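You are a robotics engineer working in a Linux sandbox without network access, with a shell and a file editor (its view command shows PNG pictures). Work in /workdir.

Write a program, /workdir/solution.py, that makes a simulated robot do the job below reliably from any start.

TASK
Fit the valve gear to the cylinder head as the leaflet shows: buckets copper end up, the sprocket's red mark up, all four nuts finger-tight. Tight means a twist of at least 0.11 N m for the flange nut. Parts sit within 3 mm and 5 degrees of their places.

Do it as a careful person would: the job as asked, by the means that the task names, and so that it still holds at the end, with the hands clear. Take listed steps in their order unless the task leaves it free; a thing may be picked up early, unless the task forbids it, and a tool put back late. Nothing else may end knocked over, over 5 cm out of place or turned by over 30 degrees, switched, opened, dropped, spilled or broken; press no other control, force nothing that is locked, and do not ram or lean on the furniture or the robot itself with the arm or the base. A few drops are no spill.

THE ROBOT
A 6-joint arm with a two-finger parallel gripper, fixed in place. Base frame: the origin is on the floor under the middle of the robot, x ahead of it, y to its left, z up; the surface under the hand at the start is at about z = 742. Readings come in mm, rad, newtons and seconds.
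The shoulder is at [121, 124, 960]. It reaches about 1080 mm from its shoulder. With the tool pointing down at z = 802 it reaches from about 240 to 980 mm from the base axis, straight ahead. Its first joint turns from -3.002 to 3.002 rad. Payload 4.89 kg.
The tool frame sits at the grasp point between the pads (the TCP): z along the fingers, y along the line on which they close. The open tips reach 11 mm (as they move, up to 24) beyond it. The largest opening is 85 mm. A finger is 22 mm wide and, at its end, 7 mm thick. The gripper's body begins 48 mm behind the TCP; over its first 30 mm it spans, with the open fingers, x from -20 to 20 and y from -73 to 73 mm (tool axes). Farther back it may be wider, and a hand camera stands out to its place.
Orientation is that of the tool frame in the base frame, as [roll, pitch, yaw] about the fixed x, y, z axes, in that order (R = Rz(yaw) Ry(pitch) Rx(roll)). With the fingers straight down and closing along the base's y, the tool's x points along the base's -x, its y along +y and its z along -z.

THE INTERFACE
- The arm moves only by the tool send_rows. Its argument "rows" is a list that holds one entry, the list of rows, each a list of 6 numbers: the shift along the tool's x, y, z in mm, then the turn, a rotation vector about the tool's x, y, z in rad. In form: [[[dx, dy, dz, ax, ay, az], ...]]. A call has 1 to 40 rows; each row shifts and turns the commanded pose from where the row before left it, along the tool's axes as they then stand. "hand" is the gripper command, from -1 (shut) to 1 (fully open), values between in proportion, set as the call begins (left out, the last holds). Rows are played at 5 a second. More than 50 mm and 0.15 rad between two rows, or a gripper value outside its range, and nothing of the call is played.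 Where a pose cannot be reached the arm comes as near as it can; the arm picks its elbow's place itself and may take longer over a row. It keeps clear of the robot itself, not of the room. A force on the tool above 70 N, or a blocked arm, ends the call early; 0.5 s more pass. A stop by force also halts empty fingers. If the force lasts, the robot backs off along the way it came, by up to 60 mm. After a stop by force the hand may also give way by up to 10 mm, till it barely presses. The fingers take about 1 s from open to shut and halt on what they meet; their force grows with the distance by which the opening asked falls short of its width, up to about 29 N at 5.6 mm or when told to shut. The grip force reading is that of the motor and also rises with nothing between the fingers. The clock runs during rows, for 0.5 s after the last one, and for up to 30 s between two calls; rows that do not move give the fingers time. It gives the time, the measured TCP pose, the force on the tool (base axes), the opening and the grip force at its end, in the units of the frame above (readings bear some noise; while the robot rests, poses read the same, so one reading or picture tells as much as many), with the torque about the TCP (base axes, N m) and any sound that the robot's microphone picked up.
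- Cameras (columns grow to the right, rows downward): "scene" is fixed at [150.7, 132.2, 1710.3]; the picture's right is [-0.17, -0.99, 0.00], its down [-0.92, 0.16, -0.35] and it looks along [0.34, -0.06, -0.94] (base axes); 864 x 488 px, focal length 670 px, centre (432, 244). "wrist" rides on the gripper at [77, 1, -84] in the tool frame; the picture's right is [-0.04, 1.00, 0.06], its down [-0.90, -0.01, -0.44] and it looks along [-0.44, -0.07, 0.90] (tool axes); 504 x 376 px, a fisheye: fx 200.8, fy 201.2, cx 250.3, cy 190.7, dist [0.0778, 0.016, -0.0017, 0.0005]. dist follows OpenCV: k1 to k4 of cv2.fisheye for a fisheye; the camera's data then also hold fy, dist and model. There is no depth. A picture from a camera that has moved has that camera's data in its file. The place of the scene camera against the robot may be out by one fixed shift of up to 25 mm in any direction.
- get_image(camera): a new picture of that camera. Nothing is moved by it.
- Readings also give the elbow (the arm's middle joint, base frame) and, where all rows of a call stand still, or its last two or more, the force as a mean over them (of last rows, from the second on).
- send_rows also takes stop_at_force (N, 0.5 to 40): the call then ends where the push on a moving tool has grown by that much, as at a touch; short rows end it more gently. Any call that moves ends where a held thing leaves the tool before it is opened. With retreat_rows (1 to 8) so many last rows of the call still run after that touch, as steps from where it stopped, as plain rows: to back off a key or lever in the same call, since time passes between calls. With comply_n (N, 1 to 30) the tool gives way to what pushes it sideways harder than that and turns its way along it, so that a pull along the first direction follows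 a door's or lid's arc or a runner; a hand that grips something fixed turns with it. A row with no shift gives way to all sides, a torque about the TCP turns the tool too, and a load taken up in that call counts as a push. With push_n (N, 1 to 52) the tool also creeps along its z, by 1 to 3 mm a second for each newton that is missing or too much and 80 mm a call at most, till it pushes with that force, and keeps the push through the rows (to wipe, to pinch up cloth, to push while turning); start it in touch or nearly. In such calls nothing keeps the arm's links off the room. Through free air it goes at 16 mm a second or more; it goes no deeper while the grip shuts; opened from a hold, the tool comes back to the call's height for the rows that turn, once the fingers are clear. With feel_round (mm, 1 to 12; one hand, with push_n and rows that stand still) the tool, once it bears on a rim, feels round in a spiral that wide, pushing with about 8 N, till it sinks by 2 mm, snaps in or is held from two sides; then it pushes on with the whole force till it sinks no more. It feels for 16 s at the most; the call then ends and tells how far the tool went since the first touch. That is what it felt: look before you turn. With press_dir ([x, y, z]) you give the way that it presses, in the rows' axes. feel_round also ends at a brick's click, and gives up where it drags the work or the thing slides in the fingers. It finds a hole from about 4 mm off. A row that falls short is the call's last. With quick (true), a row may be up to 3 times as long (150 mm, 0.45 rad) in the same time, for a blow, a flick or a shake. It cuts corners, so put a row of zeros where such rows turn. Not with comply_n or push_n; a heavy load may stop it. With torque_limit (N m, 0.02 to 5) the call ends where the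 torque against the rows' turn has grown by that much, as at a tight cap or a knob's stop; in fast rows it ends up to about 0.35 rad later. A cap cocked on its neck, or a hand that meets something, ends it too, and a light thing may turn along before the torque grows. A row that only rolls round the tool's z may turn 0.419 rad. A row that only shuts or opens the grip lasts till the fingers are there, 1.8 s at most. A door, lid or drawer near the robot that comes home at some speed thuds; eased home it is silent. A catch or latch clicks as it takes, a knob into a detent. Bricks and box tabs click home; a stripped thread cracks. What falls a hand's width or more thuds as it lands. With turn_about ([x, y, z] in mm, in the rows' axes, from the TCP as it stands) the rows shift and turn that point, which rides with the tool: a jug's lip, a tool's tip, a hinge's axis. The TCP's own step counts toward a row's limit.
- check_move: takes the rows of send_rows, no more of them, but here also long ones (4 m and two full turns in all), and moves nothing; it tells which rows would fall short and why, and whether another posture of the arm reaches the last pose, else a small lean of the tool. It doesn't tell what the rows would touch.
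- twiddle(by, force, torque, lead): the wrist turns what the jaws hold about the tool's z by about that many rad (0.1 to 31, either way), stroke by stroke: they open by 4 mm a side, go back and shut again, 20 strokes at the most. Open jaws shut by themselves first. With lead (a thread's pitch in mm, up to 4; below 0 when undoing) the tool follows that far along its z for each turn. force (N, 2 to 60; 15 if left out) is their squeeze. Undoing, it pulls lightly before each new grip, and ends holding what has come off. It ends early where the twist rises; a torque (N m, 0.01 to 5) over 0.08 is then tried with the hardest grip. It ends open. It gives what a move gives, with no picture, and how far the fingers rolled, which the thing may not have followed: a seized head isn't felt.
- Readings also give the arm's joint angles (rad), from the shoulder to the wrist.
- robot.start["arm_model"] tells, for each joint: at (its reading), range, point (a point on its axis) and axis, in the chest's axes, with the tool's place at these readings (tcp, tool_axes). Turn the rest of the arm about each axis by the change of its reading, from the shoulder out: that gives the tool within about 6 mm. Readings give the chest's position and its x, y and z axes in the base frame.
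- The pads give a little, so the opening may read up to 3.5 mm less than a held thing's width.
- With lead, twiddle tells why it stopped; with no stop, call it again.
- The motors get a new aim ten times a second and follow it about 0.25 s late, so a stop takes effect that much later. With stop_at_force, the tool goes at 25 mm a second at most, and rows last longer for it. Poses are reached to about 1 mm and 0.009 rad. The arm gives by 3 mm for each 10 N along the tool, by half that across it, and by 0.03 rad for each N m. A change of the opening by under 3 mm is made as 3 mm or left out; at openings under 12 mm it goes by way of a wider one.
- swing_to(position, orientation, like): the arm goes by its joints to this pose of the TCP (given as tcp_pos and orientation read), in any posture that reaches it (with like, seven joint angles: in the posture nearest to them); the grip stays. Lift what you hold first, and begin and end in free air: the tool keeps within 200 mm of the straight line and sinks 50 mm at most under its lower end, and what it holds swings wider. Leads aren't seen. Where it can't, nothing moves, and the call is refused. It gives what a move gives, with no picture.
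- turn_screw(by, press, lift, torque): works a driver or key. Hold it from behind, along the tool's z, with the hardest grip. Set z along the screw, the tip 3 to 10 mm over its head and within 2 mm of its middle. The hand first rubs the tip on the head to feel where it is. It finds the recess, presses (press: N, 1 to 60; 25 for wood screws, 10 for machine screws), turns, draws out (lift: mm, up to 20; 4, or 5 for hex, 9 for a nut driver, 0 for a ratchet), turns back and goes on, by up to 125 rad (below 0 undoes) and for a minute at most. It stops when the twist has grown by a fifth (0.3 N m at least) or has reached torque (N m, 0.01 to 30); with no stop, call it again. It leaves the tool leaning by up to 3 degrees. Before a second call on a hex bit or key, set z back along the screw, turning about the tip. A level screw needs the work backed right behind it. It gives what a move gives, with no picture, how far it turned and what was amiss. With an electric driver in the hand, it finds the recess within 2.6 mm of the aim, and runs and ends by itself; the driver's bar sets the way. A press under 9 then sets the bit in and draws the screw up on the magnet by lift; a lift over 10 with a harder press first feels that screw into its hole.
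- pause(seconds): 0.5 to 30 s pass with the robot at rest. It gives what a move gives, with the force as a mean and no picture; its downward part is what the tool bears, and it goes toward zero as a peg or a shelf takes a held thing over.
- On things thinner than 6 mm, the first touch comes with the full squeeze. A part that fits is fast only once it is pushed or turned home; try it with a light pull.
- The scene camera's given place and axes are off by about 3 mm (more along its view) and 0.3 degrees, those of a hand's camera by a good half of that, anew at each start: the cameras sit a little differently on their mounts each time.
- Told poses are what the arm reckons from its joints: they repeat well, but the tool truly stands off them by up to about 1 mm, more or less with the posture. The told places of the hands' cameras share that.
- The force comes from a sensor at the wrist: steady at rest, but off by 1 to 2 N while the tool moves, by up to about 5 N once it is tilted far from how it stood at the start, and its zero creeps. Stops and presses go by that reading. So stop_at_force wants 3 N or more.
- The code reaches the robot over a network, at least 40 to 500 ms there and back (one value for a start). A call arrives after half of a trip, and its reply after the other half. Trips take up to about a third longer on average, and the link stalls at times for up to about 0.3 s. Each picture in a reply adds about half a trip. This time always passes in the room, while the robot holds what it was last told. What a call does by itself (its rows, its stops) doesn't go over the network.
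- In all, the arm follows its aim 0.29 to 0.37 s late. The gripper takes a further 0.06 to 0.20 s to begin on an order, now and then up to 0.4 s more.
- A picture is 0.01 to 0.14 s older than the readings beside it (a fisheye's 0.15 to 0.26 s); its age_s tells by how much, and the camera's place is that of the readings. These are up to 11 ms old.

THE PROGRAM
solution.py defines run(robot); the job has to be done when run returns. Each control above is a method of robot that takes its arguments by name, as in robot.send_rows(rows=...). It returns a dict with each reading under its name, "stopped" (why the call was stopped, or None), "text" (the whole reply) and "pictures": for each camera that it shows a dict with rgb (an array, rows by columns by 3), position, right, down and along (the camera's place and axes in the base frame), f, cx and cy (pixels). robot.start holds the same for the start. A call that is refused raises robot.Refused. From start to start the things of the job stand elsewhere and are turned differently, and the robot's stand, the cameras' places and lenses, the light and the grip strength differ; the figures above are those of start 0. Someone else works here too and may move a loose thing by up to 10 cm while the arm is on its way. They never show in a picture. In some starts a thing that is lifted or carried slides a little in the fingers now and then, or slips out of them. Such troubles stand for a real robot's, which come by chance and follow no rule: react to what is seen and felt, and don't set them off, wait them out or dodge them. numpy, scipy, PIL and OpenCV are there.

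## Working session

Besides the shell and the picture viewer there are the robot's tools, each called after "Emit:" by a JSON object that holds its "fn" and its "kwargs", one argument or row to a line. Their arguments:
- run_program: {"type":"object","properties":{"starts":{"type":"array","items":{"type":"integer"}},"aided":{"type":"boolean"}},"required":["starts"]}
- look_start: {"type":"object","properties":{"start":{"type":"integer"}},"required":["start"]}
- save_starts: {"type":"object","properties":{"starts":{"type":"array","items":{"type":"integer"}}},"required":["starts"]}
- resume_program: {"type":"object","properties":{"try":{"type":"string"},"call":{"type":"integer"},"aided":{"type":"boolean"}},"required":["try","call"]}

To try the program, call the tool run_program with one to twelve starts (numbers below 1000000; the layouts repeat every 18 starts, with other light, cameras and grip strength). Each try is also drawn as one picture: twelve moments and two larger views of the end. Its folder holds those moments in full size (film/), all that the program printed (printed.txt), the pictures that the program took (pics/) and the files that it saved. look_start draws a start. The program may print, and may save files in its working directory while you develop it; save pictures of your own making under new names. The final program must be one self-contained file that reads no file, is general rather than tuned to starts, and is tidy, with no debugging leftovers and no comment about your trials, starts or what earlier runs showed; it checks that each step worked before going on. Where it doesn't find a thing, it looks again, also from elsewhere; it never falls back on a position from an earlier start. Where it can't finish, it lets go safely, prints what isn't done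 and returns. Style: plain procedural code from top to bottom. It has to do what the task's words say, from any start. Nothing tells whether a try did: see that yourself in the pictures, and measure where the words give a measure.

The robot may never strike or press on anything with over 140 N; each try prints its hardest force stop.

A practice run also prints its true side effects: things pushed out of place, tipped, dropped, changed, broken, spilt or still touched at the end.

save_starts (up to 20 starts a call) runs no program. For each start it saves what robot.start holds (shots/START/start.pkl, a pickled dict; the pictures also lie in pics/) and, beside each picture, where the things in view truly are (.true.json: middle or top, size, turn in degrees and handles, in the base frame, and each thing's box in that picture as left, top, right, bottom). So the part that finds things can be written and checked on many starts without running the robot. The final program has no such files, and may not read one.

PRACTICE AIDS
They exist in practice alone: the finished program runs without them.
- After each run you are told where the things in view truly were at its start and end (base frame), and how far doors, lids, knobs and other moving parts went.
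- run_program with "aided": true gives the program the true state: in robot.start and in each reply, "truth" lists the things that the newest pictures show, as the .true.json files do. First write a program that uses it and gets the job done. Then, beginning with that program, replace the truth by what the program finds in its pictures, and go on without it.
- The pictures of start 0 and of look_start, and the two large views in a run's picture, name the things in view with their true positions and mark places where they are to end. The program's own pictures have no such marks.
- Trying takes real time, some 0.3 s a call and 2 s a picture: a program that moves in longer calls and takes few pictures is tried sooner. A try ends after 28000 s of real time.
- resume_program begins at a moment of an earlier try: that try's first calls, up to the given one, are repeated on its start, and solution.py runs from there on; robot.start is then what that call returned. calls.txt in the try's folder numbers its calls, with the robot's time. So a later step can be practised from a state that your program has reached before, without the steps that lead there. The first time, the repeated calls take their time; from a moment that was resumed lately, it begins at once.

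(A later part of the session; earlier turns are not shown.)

```bash
cd /workdir && cat src/e_work.py
```

```text
# ---------------------------------------------------------------- choosing a grip

# The parts' places, in the leaflet's order.
SEATS = {
    "bucket": [shift(x, 0, -5) for x in BORES],
    "pipe": [shift(0, 44.3, 15)],
    "camshaft": [shift(0, 0, 22)],
    "cap": [shift(x, 0, 31) for x in (-50, 50)],
    "nut": [shift(x, y, 47) for x, y in STUDS],
}
# How high above its seat a part first meets the head, and how high it is let go.
ENTRY = {"bucket": (18.5, 5), "pipe": (14, 0), "camshaft": (9, 0), "cap": (30, 5), "nut": (12, 7)}

# The ways to pinch a part, first the one that it is fitted by: the hand's pose there in the
# part's frame, the part's width and how far the fingertips go past that point.
ACROSS_Y, ACROSS_Z = turn(z=PI / 2) @ DOWN, turn(y=PI / 2) @ DOWN
PINCHES = {
    "bucket": [(ACROSS_Y, 26, -1.5), (ACROSS_Y, 26, 4), (ACROSS_Z, 27, 4)],
    "pipe": [(shift(z=22) @ ACROSS_Y, 12, 7), (shift(z=-5) @ DOWN, 46, 0), (shift(z=22) @ ACROSS_Z, 14, 3)],
    "camshaft": [(shift(x=5) @ ACROSS_Y, 14.6, 7)],
    "cap": [(DOWN, 16, 1), (shift(z=2) @ ACROSS_Y, 66, 3), (shift(y=20) @ ACROSS_Z, 18, 3)],
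    "nut": [(ACROSS_Y, 13.8, 2.5), (ACROSS_Y, 15, 2), (ACROSS_Z, 14, 3)],
}
SPARE = 11.0  # how much wider than the part the jaws open


def roll_of(pose):
    return np.arctan2(pose[2, 1], pose[2, 2])


def stances(thing):
    """Poses that look the same as the thing's own; the x axis of a fallen round part points down."""
    pose, is_round = thing.pose, thing.kind in ROUND
    if abs(pose[2, 2]) > 0.99 and thing.kind != "camshaft":
        return [pose @ turn(z=spin) for spin in np.arange(0, 2 * PI, PI / 12 if is_round else PI)]
    return [pose @ turn(z=is_round * np.arctan2(-pose[2, 1], -pose[2, 0]))]


def awkwardness(job, points, tool, gap):
    """A cost for a tool pose: little room round the hand, a far turn, a lean, the wrist near the robot."""
    if tool[2, 2] > -0.54 or abs(tool[2, 1]) > 0.5:
        return np.inf
    off_heading = abs(posture(job, tool)[5] - easy_heading(job, tool))
    if off_heading > 2.7:
        return np.inf
    space = room(points, tool, gap)
    crowding = max(330 - norm(outward(job, tool @ shift(z=-300))), 0)
    return 30 * np.exp(-space / 3) + 100 * max(0.5 - space, 0) + off_heading ** 2 + 30 * (1 + tool[2, 2]) + crowding


def ways(job, thing, pinches, pitches, goals):
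    """The ways to carry the thing to one of the goals, which are pairs of a pose and a cost."""
    points, poses, found = obstacles(job, thing), stances(thing), []
    on_head = (abs(thing.pose[:2, 3] - [0, 6]) < [97, 47]).all()
    floor = max(underside(thing.kind, thing.pose), 0 if on_head else TABLE)
    for pinch, width, depth in pinches:
        for grip in [pinch @ turn(y=pitch) @ turn(z=flip) for pitch in pitches for flip in (0, PI)]:
            tips = poses[0] @ grip
            if tips[2, 2] > -0.54:
                continue
            short = max(depth + (tips[2, 3] - 11 * abs(tips[2, 0]) - floor - 1.2) / tips[2, 2], 0)
            grip = grip @ shift(z=depth - short - finger_reach(width))
            taking = [awkwardness(job, points, pose @ grip, width + SPARE) for pose in poses]
            if min(taking) < np.inf:
                giving = [awkwardness(job, points, goal @ grip, width + 8) + cost for goal, cost in goals]
                found.append(SimpleNamespace(cost=min(taking) + min(giving) + 4 * short, grip=grip, width=width,
                                             pose=poses[np.argmin(taking)], goal=goals[np.argmin(giving)][0]))
    return found


def ways_to_seat(job, thing, seat):
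    kind = thing.kind
    pinch, width, depth = PINCHES[kind][0]
    seat = shift(z=ENTRY[kind][1]) @ seat
    goals = [seat @ turn(z=spin) for spin in np.arange(0, 2 * PI, PI / 2 if kind == "nut" else PI)]
    if kind == "camshaft":
        pinch, goals = turn(x=-roll_of(thing.pose)) @ pinch, [seat @ turn(x=roll_of(thing.pose))]
    found = ways(job, thing, [(pinch, width, depth)], [0], [(goal, 0) for goal in goals])
    for way in found:
        # The camera sees the held camshaft best with the sprocket on its side.
        way.cost += 20 * (kind == "camshaft" and way.grip[0, 0] < 0)
    return found


def free_spots(job, thing):
    """Three places on the bench that are far from everything and from one another."""
    spots = level_grid((-270, 251, -140, 21), 10, TABLE).reshape(-1, 3)
    space, chosen = cKDTree(obstacles(job, thing)[:, :2]).query(spots[:, :2])[0], []
    for _ in range(3):
        chosen.append(spots[space.argmax()])
        space[norm(spots - chosen[-1], axis=1) < 100] = 0
    return chosen


def righting_cost(job, points, pose, gap):
    """How awkward it will be to take a lying part aslant from its top end, so as to stand it up."""
    if abs(pose[2, 2]) > 0.5:
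        return 0
    tool = shift(*pose[:3, 3]) @ turn(z=np.arctan2(-pose[0, 2], pose[1, 2])) @ turn(x=-0.7) @ DOWN @ shift(z=-22)
    return min(100, *[awkwardness(job, points, tool @ turn(z=flip), gap) for flip in (0, PI)])


def ways_aside(job, thing):
    """The ways to set the thing down in the open, as nearly the right way up as can be."""
    kind, points = thing.kind, obstacles(job, thing)
    rests = [rest for rest, _ in RESTS[kind][kind == "pipe":]] + [shift(z=9) @ turn(y=0.3)] * (kind == "nut")
    poses = [shift(*spot) @ turn(z=heading) @ rest
             for spot in free_spots(job, thing) for heading in np.arange(0, 2 * PI, PI / 4) for rest in rests]
    if kind == "pipe":
        poses += [holder.pose @ turn(z=heading) @ RESTS[kind][0][0]
                  for holder in job.things if holder.kind == "holder" for heading in (0, PI)]
    # The more often the part was set down already, the more a step toward upright is worth.
    worth = 150 + 70 * job.detours
    goals = [(pose, worth * (min(thing.pose[2, 2] + 1, 1) - pose[2, 2]) + righting_cost(job, points, pose, PINCHES[kind][1][1] + SPARE))
             for pose in poses]
    pitches = np.arange(-4, 5, 2) if thing.pose[2, 2] > 0.99 else np.arange(32)
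    return ways(job, thing, PINCHES[kind][kind in ROUND:], pitches * PI / 16, goals)


def best_way(job, found):
    for way in sorted(found, key=lambda way: way.cost)[:12]:
        take, give = way.pose @ way.grip, way.goal @ way.grip
        if way.cost < 1000 and can_reach(job, route(job.tool, take) + [take] + route(take, give) + [give]):
            return way
    return None


def plan(job, thing, seat):
    """Chooses how to take the thing. Returns that way, and whether it leads to the seat."""
    direct = best_way(job, ways_to_seat(job, thing, seat))
    if direct and (direct.cost < 80 or thing.kind == "camshaft"):
        return direct, True
    aside = best_way(job, ways_aside(job, thing)) if thing.kind != "camshaft" else None
    if aside and (not direct or aside.cost + 50 < direct.cost):
        return aside, False
    if not direct:
        raise Trouble(f"there is no way to take the {thing.kind}")
    return direct, True


# ---------------------------------------------------------------- handling parts

def lower(job, tool, stride, force):
    """Goes straight down to the tool pose's height. Returns whether it met that force."""
    return creep(job, (0, 0, (tool - job.tool)[2, 3]), stride, force)


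def hand_view(job):
    """A picture of the hand's camera, placed in the tool frame."""
    view = look(job)
    return dict(view, eye=inv(job.tool) @ view["eye"])


def check_hold(job, kind, width):
    if abs(job.gap - width) > (2.0 if width == PINCHES[kind][0][1] else 2.8):
        raise Trouble(f"the jaws do not hold the {kind} as they should")


def pick(job, thing, way):
    """Grips the thing, watching it on the way down. Returns its pose in the tool frame."""
    kind, solids, views = thing.kind, screens(job, thing), []
    move(job, route(job.tool, way.pose @ way.grip), hand=hand_for(way.width + SPARE))
    for height in (36, 26):
        views.append(look(job))
        way.pose = fit(views, kind, way.pose, looseness(kind, way.pose), solids)
        in_sight = len(edges_seen(views[-1], kind, way.pose, solids)) > 30
        if in_sight and match(views[-1:], kind, way.pose, solids) < LEAST_MATCH[kind] * (1 if is_upright(way.pose) else 0.5):
            raise Trouble(f"the {kind} is not where it was")
        tool = way.pose @ way.grip
        move(job, [shift(z=height) @ tool], 5, stop_at_force=8)
    settle(job, tool, (0, 0, 20))
    if lower(job, tool, 1.5, 5) and job.tool[2, 3] > tool[2, 3] + 2.5:
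        raise Trouble(f"the fingers met something beside the {kind}")
    set_gap(job, 0)
    check_hold(job, kind, way.width)
    held = inv(way.grip)
    held[[0, 2], 3] = (inv(job.tool) @ way.pose)[[0, 2], 3]
    return fit([hand_view(job)], kind, held, [0.7, 0.3, 0.3, 0.003, 0.01, 0.003])


def held_now(job, kind, held):
    """How the part sits in the fingers by now: it may have slid down or swung between the pads."""
    view, pads = hand_view(job), shift(z=finger_reach(job.gap) - 6)
    edges = edges_seen(view, kind, held, ())
    tries = [(shift(*-slide * job.tool[2, :3] * [1, 0, 1]) @ pads @ turn(y=swing) @ inv(pads) @ held,
              0.006 * abs(slide) + 0.3 * abs(swing))
             for slide in np.arange(-3, 13, 0.75) for swing in np.linspace(-0.24, 0.24, 25)]
    held = max(tries, key=lambda pair: agreement(view, pair[0], edges).mean() - pair[1])[0]
    # Held across its two legs, the pipe can also turn askew.
    askew = 0.04 if kind == "pipe" and job.gap > 30 else 0.003
    return fit([view], kind, held, [0.3 if kind in ROUND else 1, 0.3, 2, askew, 0.015, askew], reaches=(3, 2, 1.5, 1.5))


def bring(job, kind, way, held, height):
    """Carries the part to this height over the way's goal. Returns how it is held there."""
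    tool = way.goal @ inv(held)
    move(job, route(job.tool, tool, TRAVEL + 35 * (kind == "pipe")) + [shift(z=height + 14) @ tool], 25)
    check_hold(job, kind, way.width)
    held = held_now(job, kind, held)
    tool = way.goal @ inv(held)
    move(job, [shift(z=height) @ tool], 4, stop_at_force=10)
    settle(job, tool, carried(inv(tool), [*way.goal[:2, 3], underside(kind, way.goal)]))
    return held


def insert(job, kind, way, held):
    """Lowers the part into its holes or onto its studs, feeling for them where it meets a rim."""
    entry, release = ENTRY[kind]
    # A camshaft that is rolled far stands on its lobes, a little above its seat.
    leeway = 3 + 2.5 * (not is_upright(way.goal)) if kind in ("nut", "camshaft") else 4.5
    for attempt in range(5):
        held = bring(job, kind, way, held, entry - release + 4)
        tool = way.goal @ inv(held)
        if kind == "camshaft":
            lower(job, tool, 1, 7 + 2 * attempt)
        elif way.width != PINCHES[kind][0][1]:
            settle(job, shift(y=0.8 * (0, 1, -1, 2, -2)[attempt]) @ tool, (0, 0, 20))
            lower(job, tool, 1, 3.5)
        elif lower(job, shift(z=-4 * (kind == "nut")) @ tool, 1, 4):
            note(job, job.robot.send_rows(rows=[[STILL] * 2], push_n=9, feel_round=4, press_dir=(-job.tool[2, :3]).tolist()))
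        elif kind == "nut":
            continue
        if job.tool[2, 3] - tool[2, 3] < leeway:
            return check_hold(job, kind, way.width)
    raise Trouble(f"the {kind} does not go in")


def set_down(job, kind, way, held):
    if kind == "pipe" and is_upright(way.goal):
        return insert(job, kind, way, held)
    held = bring(job, kind, way, held, 8)
    lower(job, shift(z=-2) @ way.goal @ inv(held), 0.6, 3.5)


def let_go(job, lift=30):
    set_gap(job, job.gap + 8)
    move(job, [shift(z=lift) @ job.tool], 8)


def tighten(job):
    """Runs the nut down. A weak grip slips early, so the twist asked for falls toward what is needed."""
    for torque in (0.17, 0.17, 0.17, 0.15, 0.135, 0.135, 0.125, 0.125):
        reply = job.robot.twiddle(by=25, force=15, torque=torque, lead=1.25)
        note(job, reply)
        if "rose to the torque" in reply["text"]:
            return
        if job.gap < 5:
            break
    raise Trouble("the nut does not get tight")


def press_home(job, kind, seat):
    """Presses on the part with shut fingers, and tells by their height whether it is seated."""
    top = outline_points(kind, seat)[:, 2].max() + finger_reach(0)
    tool = shift(*seat[:2, 3], top) @ turn(z=posture(job, job.tool)[5]) @ DOWN
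    move(job, [shift(z=24) @ tool], 8, hand=-1)
    touched = lower(job, shift(z=-5) @ tool, 1.2, 6)
    print("   press", kind, touched, round(job.tool[2, 3] - top, 1))
    seated = touched and abs(job.tool[2, 3] - top) < 2.7
    move(job, [raised(job.tool)], 20)
    if not seated:
        raise Trouble(f"the {kind} is not in its seat")


def time_camshaft(job, thing):
    """Checks that the camshaft lies in its seat, and turns it by the sprocket until the mark is up."""
    seat, solids = SEATS["camshaft"][0], screens(job, thing)
    for _ in range(9):
        views = [look_from(job, viewpoint(*spot)) for spot in ((190, 0, 170, 1.57), (90, -70, 175))]
        thing.pose = fit(views, "camshaft", roll_by_mark(views, seat), [1, 0.5, 2, 0.1, 0.03, 0.005], solids)
        roll = roll_of(thing.pose)
        print("   timing", thing.pose[:3, 3], round(np.degrees(roll), 1), round(merit(views, "camshaft", thing.pose, solids), 2))
        if not merit(views, "camshaft", thing.pose, solids) or apart(thing.pose, seat) > (3 if abs(roll) < 1 else 4.5):
            raise Trouble("the camshaft is not in its seat")
        if abs(roll) < 0.03:
            return
        tools = [seat @ turn(x=lean) @ shift(109.5 + thing.pose[0, 3], 0, 13 + finger_reach(0)) @ DOWN
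                 for lean in np.linspace(0.5, -0.5, 9) * np.clip(roll, -1, 1)]
        move(job, route(job.tool, tools[0]), hand=hand_for(19))
        move(job, [tools[0]], 5, stop_at_force=8)
        set_gap(job, 0)
        move(job, [tool @ inv(tools[0]) @ job.tool for tool in tools[1:]], 4)
        let_go(job)
    raise Trouble("the sprocket's mark does not stay up")


def fit_one(job, kind):
    """Takes one loose part of the kind to its seat, or a step toward where it can be taken from."""
    loose = [thing for thing in job.things if thing.kind == kind and thing.loose]
    if not loose:
        raise Trouble(f"no {kind} is to be seen")
    # A part that lies on the head is in the way and comes first, then those that stand upright.
    thing = job.part = max(loose, key=lambda thing: 4 * (thing.pose[2, 3] > -15) + thing.pose[2, 2] + thing.score)
    seats = open_seats(job, kind)
    seat = next((seat for seat in seats if norm((seat - thing.pose)[:2, 3]) < 3), seats[0])
    way, direct = plan(job, thing, seat)
    held = pick(job, thing, way)
    try:
        if not direct:
            set_down(job, kind, way, held)
        elif kind != "nut" or apart(way.pose, seat) > 9:
            insert(job, kind, way, held)
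    except Trouble:
        if abs(job.gap - way.width) < 4:
            way.goal = way.pose
            set_down(job, kind, way, held)
        raise
    if direct and kind == "nut":
        tighten(job)
    let_go(job)
    job.detours = 0 if direct else job.detours + 1
    if not direct:
        job.things = [other for other in job.things if other is not thing]
        return examine(job, kind, way.goal)
    if kind == "camshaft":
        time_camshaft(job, thing)
    else:
        press_home(job, kind, seat)
    thing.pose, thing.loose = seat, False


def open_seats(job, kind):
    return [seat for seat in SEATS[kind]
            if not any(thing.kind == kind and not thing.loose and apart(thing.pose, seat) < 5 for thing in job.things)]


def fit_all(job, kind):
    """Fills all seats of a kind, looking the bench over again after each mishap."""
    mishaps = 0
    for _ in range(24):
        try:
            if job.stale or missing(job, kind):
                survey(job, kind, thorough=mishaps > 1)
            job.stale = False
            fit_one(job, kind)
            mishaps = 0
        except (Trouble, job.robot.Refused) as trouble:
            print(f"Trying again: {trouble}")
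            job.stale, mishaps = True, mishaps + 1
            let_go(job)
        if not open_seats(job, kind):
            return
        if mishaps > 5:
            break
    raise Trouble(f"a {kind} could not be fitted")


def run(robot):
    start = robot.start
    job = SimpleNamespace(robot=robot, bench=shift(z=742 - TABLE) @ turn(z=-PI / 2), camera_fix=SAME, gains=1.0,
                          pivot=np.add(start["chest position"], start["arm_model"]["point"][0]),
                          things=[], clutter=[], first_views=[], part=None, detours=0, stale=True)
    note(job, start)
    try:
        find_head(job)
        calibrate(job)
        for kind in SEATS:
            fit_all(job, kind)
        time_camshaft(job, next(thing for thing in job.things if thing.kind == "camshaft"))
        print("The valve gear is fitted.")
    except (Trouble, robot.Refused) as trouble:
        undone = [f"{len(open_seats(job, kind))} x {kind}" for kind in SEATS if open_seats(job, kind)]
        print(f"Stopped: {trouble}. Not fitted: {', '.join(undone) or 'nothing'}.")
    try:
        move(job, [raised(job.tool, 280)], hand=1)
    except (Trouble, robot.Refused) as trouble:
        print(f"The hand could not be drawn back: {trouble}")
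```

```bash
cd /workdir && cat dev/build.sh dev/wrap.py dev/x6.py dev/lib.py dev/sum.sh dev/tr.sh; sh dev/build.sh; tail -30 solution.py
```

```text
cd /workdir; cat src/*.py > solution.py; [ "$1" = final ] || cat dev/wrap.py $1 >> solution.py; python3 -m py_compile solution.py; rm -rf __pycache__; wc -l solution.py


# ======== development wrapper
import pickle as _pk, time as _time, traceback as _tb
np.set_printoptions(precision=2, suppress=True, linewidth=200)
_L = []; _D = {'t': 0, 'n': 0}; _print = print
def print(*a, **k): _print(f"[{_D['n']} {_D['t']:.0f}s]", *a, file=open('trace.txt', 'a'))
class _Proxy:
    def __init__(s, r): s._r = r; s.start = r.start; s.Refused = r.Refused
    def __getattr__(s, n):
        def f(**kw):
            r = getattr(s._r, n)(**kw); _D['n'] += 1; _D['t'] = r.get('t', _D['t']); j = _D.get('job')
            e = dict(call=n, n=_D['n'], kw=kw, reply={k: v for k, v in r.items() if k != 'pictures'})
            if r.get('pictures') and j:
                e['pics'] = {c: dict(p, rgb=cv2.imencode('.png', p['rgb'])[1]) for c, p in r['pictures'].items()}
                e['job'] = dict({k: v for k, v in vars(j).items() if k not in ('robot', 'things', 'first_views')}, things=[dict(vars(t)) for t in j.things])
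            if r.get('stopped') and 'as was asked' not in r['stopped']: print('   stop:', n, r['stopped'][:70], 'F', r.get('ft_force'), 'gap', r.get('finger_gap'))
            _L.append(e); return r
        return f
def _spy(name, show):
    g = globals().get(name)
    if g is None: return
    def f(*a, **k):
        if a and isinstance(a[0], SimpleNamespace) and hasattr(a[0], 'robot'): _D['job'] = a[0]
        r = g(*a, **k); m = show(r, *a)
        if m: print('  ', name, m)
        return r
    globals()[name] = f
def _ps(p): return f"{p[:3, 3].round(1)} {Rotation.from_matrix(p[:3, :3]).as_euler('xyz', degrees=True).round(1)}"
_spy('note', lambda *a: None)
_spy('calibrate', lambda r, j: f"{_ps(j.bench)} fix {_ps(j.camera_fix)} gains {j.gains}")
_spy('survey', lambda r, j, *a: ' | '.join(f"{t.kind} {t.pose[:3, 3].round()} {t.pose[2, 2]:.1f} {t.score:.2f}" for t in j.things if t.loose or t.kind in ('holder', 'cradle')))
_spy('examine', lambda r, j, k, p: f"{k} {_ps(p)} -> " + (f"{_ps(j.things[-1].pose)} {j.things[-1].score:.2f}" if j.things[-1].kind == k and apart(j.things[-1].pose, p) < 45 else 'nothing'))
_spy('plan', lambda r, j, t, *a: f"{t.kind} direct {r[1]} cost {r[0].cost:.0f} w {r[0].width} take {posture(j, r[0].pose @ r[0].grip).round(1)} give {posture(j, r[0].goal @ r[0].grip).round(1)} room {room(obstacles(j, t), r[0].pose @ r[0].grip, r[0].width + SPARE):.1f}")
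_spy('pick', lambda r, j, t, w: f"{t.kind} at {w.pose[:3, 3].round(1)} held {r[:3, 3]} gap {j.gap}")
_spy('held_now', lambda r, j, k, h: f"{k} d {(r - h)[:3, 3]} turn {np.degrees(turn_of(r @ inv(h))).round(1)}")
_run = run
def run(robot):
    import warnings; warnings.simplefilter('ignore')
    try: _run(_Proxy(robot))
    except Exception: print('CRASH', _tb.format_exc())
    print('END cpu', round(_time.process_time()))
    _pk.dump(_L, open('log.pkl', 'wb'))
def _truth(j, kind, p):
    names = {'tappet bucket': 'bucket', 'oil pipe': 'pipe', 'camshaft': 'camshaft', 'bearing cap': 'cap', 'flange nut': 'nut'}
    tr = [(carried(inv(j.bench), t['centre']).round(1), t['tilt']) for t in _L[-1]['reply'].get('truth') or [] if names.get(t['name']) == kind]
    return ' TRUE %s %s' % min(tr, key=lambda t: norm(t[0] - p[:3, 3])) if tr else ''
_spy('examine', lambda r, j, k, p: _truth(j, k, p))
_spy('time_camshaft', lambda r, j, t: _truth(j, 'camshaft', t.pose))

# practice only: lets parts fall on purpose
_rng = np.random.default_rng(); _insert = insert; _left = {'bucket': 1, 'pipe': 1, 'cap': int(_rng.random() < .5), 'nut': 2, 'camshaft': int(_rng.random() < .5)}
def insert(job, kind, way, held):
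    if _left[kind] and apart(way.goal, SAME) < 110:
        _left[kind] -= 1
        R = route(job.tool, way.goal @ inv(held), TRAVEL + 35 * (kind == "pipe"))
        rows = rows_through(job, R, 25); n = len(rows_through(job, R[:1], 25))
        play(job, rows[:_rng.integers(n + 1, len(rows) + 1)] + [STILL])
        if kind != 'camshaft' and job.tool[1, 3] < 60: move(job, [stirred(job.tool, [0, 0, 0, *_rng.uniform(-.35, .35, 2), 0])], 20)
        job.robot.send_rows(rows=[[STILL]], hand=hand_for(job.gap + 25)); set_gap(job, 0)
        raise Trouble(f'TEST DROP {kind} {job.tool[:2, 3].round()}')
    return _insert(job, kind, way, held)
import glob, pickle, json, time, os, sys
os.environ['OMP_NUM_THREADS']='1';os.environ['OPENBLAS_NUM_THREADS']='1'
for _f in sorted(glob.glob('/workdir/src/*.py')): exec(compile(open(_f).read(), _f, 'exec'))
from g import sheet
np.set_printoptions(precision=2, suppress=True, linewidth=170)
def tool_of(r):
    T=shift(*r['tcp_pos']);T[:3,:3]=Rotation.from_euler('xyz',r['orientation']).as_matrix();return T
def vw(r,B=SAME,fix=SAME):
    p=r.get('pose',r); v=make_view(r['pictures']['wrist'],tool_of(p),p['finger_gap'])
    v['eye']=inv(B)@v['eye']@fix; v['tool']=inv(B)@v['tool']; return v
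def yaw_of(T): return np.degrees(np.arctan2(T[1,0],T[0,0]))
def true_head(tr):
    pipe=[t for t in tr if t['name']=='oil pipe'][0]
    return shift(*pipe['centre'])@turn(z=np.radians(pipe['yaw']))@shift(205.4,146,19)
def overlay(v,kind,pose,size=400,screens=(),dots=True,pad=8,mask=False):
    px=project(v,carried(pose,SHAPES[kind]['edges'][:,0])); c=(px.min(0)+px.max(0))/2; h=(px.max(0)-px.min(0)).max()/2+pad
    s=size/2/h; M=np.array([[s,0,size/2-s*c[0]],[0,s,size/2-s*c[1]]])
    rgb=v['rgb'].copy()
    if mask: rgb[v['clear']==0]+=[0,0,70]
    im=cv2.warpAffine(np.clip(rgb[:,:,::-1]*1.1,0,255).astype(np.uint8),M,(size,size),flags=cv2.INTER_CUBIC)
    if dots:
        for q in project(v,carried(pose,edges_seen(v,kind,pose,screens)[:,0])): cv2.circle(im,tuple(np.round(M@[*q,1]).astype(int)),1,(0,255,0),-1)
    return im
from scipy.spatial import cKDTree
def dimfit(kind,fn,G,inst,reaches=(3,2,2,1.5,1.5,1.5),prior=1.):
    """inst: list of dict(arr=f(v)->pairs, spread, screens); returns dims, values"""
    keys=list(G); g=np.array([G[k] for k in keys],float)+np.random.default_rng(1).uniform(.002,.02,len(keys))
    vals=[np.zeros(len(i['spread'])) for i in inst]
    for reach in reaches:
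        SHAPES[kind]=fn(**dict(zip(keys,g))); P0=SHAPES[kind]['edges'][:,0]; tree=cKDTree(P0)
        D=[(fn(**dict(zip(keys,g+1e-5*e)))['edges'][:,0]-P0)/1e-5 for e in np.eye(len(g))]
        A=np.eye(len(g))*prior;b=np.zeros(len(g));back=[];allr=[]
        for i,v in zip(inst,vals):
            pairs=i['arr'](v); tr=[trace(w,p,edges_seen(w,kind,p,i.get('screens',())),reach) for w,p in pairs]
            f=lambda pairs,tr:np.concatenate([misfit(*p,t) for p,t in zip(pairs,tr)])
            r=f(pairs,tr); sp=np.array(i['spread'],float)+1e-9
            J=np.array([(f(i['arr'](v+1e-3*e),tr)-r)/1e-3 for e in np.diag(sp)])
            ix=[tree.query(t[0])[1] if len(t[0]) else np.zeros(0,int) for t in tr]
            K=np.array([(f(pairs,[(t[0]+1e-2*d[j],t[1],t[2]) for t,j in zip(tr,ix)])-r)/1e-2 for d in D])
            w=1/(1+(r/(reach/2.5))**2); allr.append(r)
            Hi=inv((J*w)@J.T+np.eye(len(sp))); C=(K*w)@J.T; bj=(J*w)@r+v/sp
            A+=(K*w)@K.T-C@Hi@C.T; b+=(K*w)@r-C@Hi@bj; back.append((Hi,C,bj))
        dg=-np.linalg.solve(A,b); g+=dg
        for v,i,(Hi,C,bj) in zip(vals,inst,back): v-=(Hi@(bj+C.T@dg))*i['spread']
        print(reach,np.median(abs(np.concatenate(allr))).round(3),end=' | ')
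    G=dict(zip(keys,g.round(2).tolist())); print(G); SHAPES[kind]=fn(**G)
    return G,vals
def screen(shape): return dict(shape,edges=shape['edges'][:0])
def above(shape,z): return dict(shape,edges=shape['edges'][shape['edges'][:,0,2]>z])
def balance(V,v0):
    g=sample(v0['rgb'],project(v0,np.array([[0,0,0],[0,30,0],[0,-30,0],[80,35,0],[-80,35,0.]]))).mean(0)
    for v in V: v['rgb']=v['rgb']*(g.mean()/g)
def load(run,s):
    L=pickle.load(open(f'/workdir/runs/{run:03d}_start{s}/log.pkl','rb')); return {e['n']:e for e in L}
def jv(e):
    j=SimpleNamespace(**e['job']); j.things=[SimpleNamespace(**t) for t in j.things]
    p=dict(e['pics']['wrist']); p['rgb']=cv2.imdecode(p['rgb'],1)
    v=make_view(p,j.bench@j.tool,j.gap,j.gains); return j,dict(v,eye=inv(j.bench)@v['eye']@j.camera_fix,tool=j.tool)
def crop(v,point,half=60,size=400):
    c=project(v,np.array([point],float))[0]; s=size/2/half; M=np.array([[s,0,size/2-s*c[0]],[0,s,size/2-s*c[1]]])
    return cv2.warpAffine(np.clip(v['rgb'][:,:,::-1]*1.1,0,255).astype(np.uint8),M,(size,size),flags=cv2.INTER_CUBIC)
NAMES={'tappet bucket':'bucket','oil pipe':'pipe','camshaft':'camshaft','bearing cap':'cap','flange nut':'nut'}
def bench_of(L): return [e['job']['bench'] for e in L.values() if 'job' in e][-1]
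def tru(L,n,kind=None):
    B=inv(bench_of(L))
    return [(NAMES[t['name']],carried(B,t['centre']).round(1),round((t['yaw']+yaw_of(B)+180)%360-180),t['tilt']) for t in L[n]['reply'].get('truth') or [] if t['name'] in NAMES and kind in (None,NAMES[t['name']])]
# sh dev/sum.sh RUN : one short block a start
for d in runs/$(printf %03d $1)_start*; do s=${d##*start}; printf "== $s: "; sh dev/tr.sh $1 $s | grep -E 'Trying|Stopped|CRASH|Error|fitted\.|direct False|timing|time_cam|could not' | sed -E 's/Trying again: //; s/stopped in row [0-9]+: the held thing left.*/DROP/; s/ take .* room/ room/; s/ direct False cost//; s/timing \[.*\]/roll/; s/time_camshaft TRUE \[.*\]/true/; s/The valve gear is //; s/ the / /g' | tr '\n' ' ' | cut -c1-${2:-900}; echo; done
# sh dev/tr.sh RUN START FROM TO : trace without surveys
awk -v a=${3:-0} -v b=${4:-99999} '{n=substr($1,2)+0; if ($0 !~ /^\[[0-9]+ [0-9]+s\]/ || (n>=a && n<=b)) print}' runs/$(printf %03d $1)_start$2/trace.txt | grep -vE 'survey|calibrate|sank and' | sed -E 's/ +/ /g; s/\[ /[/g; s/ \]/]/g; s/ [0-9]+s\]/]/; s/-0\. /0 /g; s/\. / /g; s/\.\]/]/g' | cut -c1-170
1292 solution.py
def _spy(name, show):
    g = globals().get(name)
    if g is None: return
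    def f(*a, **k):
        if a and isinstance(a[0], SimpleNamespace) and hasattr(a[0], 'robot'): _D['job'] = a[0]
        r = g(*a, **k); m = show(r, *a)
        if m: print('  ', name, m)
        return r
    globals()[name] = f
def _ps(p): return f"{p[:3, 3].round(1)} {Rotation.from_matrix(p[:3, :3]).as_euler('xyz', degrees=True).round(1)}"
_spy('note', lambda *a: None)
_spy('calibrate', lambda r, j: f"{_ps(j.bench)} fix {_ps(j.camera_fix)} gains {j.gains}")
_spy('survey', lambda r, j, *a: ' | '.join(f"{t.kind} {t.pose[:3, 3].round()} {t.pose[2, 2]:.1f} {t.score:.2f}" for t in j.things if t.loose or t.kind in ('holder', 'cradle')))
_spy('examine', lambda r, j, k, p: f"{k} {_ps(p)} -> " + (f"{_ps(j.things[-1].pose)} {j.things[-1].score:.2f}" if j.things[-1].kind == k and apart(j.things[-1].pose, p) < 45 else 'nothing'))
_spy('plan', lambda r, j, t, *a: f"{t.kind} direct {r[1]} cost {r[0].cost:.0f} w {r[0].width} take {posture(j, r[0].pose @ r[0].grip).round(1)} give {posture(j, r[0].goal @ r[0].grip).round(1)} room {room(obstacles(j, t), r[0].pose @ r[0].grip, r[0].width + SPARE):.1f}")
_spy('pick', lambda r, j, t, w: f"{t.kind} at {w.pose[:3, 3].round(1)} held {r[:3, 3]} gap {j.gap}")
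_spy('held_now', lambda r, j, k, h: f"{k} d {(r - h)[:3, 3]} turn {np.degrees(turn_of(r @ inv(h))).round(1)}")
_run = run
def run(robot):
    import warnings; warnings.simplefilter('ignore')
    try: _run(_Proxy(robot))
    except Exception: print('CRASH', _tb.format_exc())
    print('END cpu', round(_time.process_time()))
    _pk.dump(_L, open('log.pkl', 'wb'))
def _truth(j, kind, p):
    names = {'tappet bucket': 'bucket', 'oil pipe': 'pipe', 'camshaft': 'camshaft', 'bearing cap': 'cap', 'flange nut': 'nut'}
    tr = [(carried(inv(j.bench), t['centre']).round(1), t['tilt']) for t in _L[-1]['reply'].get('truth') or [] if names.get(t['name']) == kind]
    return ' TRUE %s %s' % min(tr, key=lambda t: norm(t[0] - p[:3, 3])) if tr else ''
_spy('examine', lambda r, j, k, p: _truth(j, k, p))
_spy('time_camshaft', lambda r, j, t: _truth(j, 'camshaft', t.pose))
```

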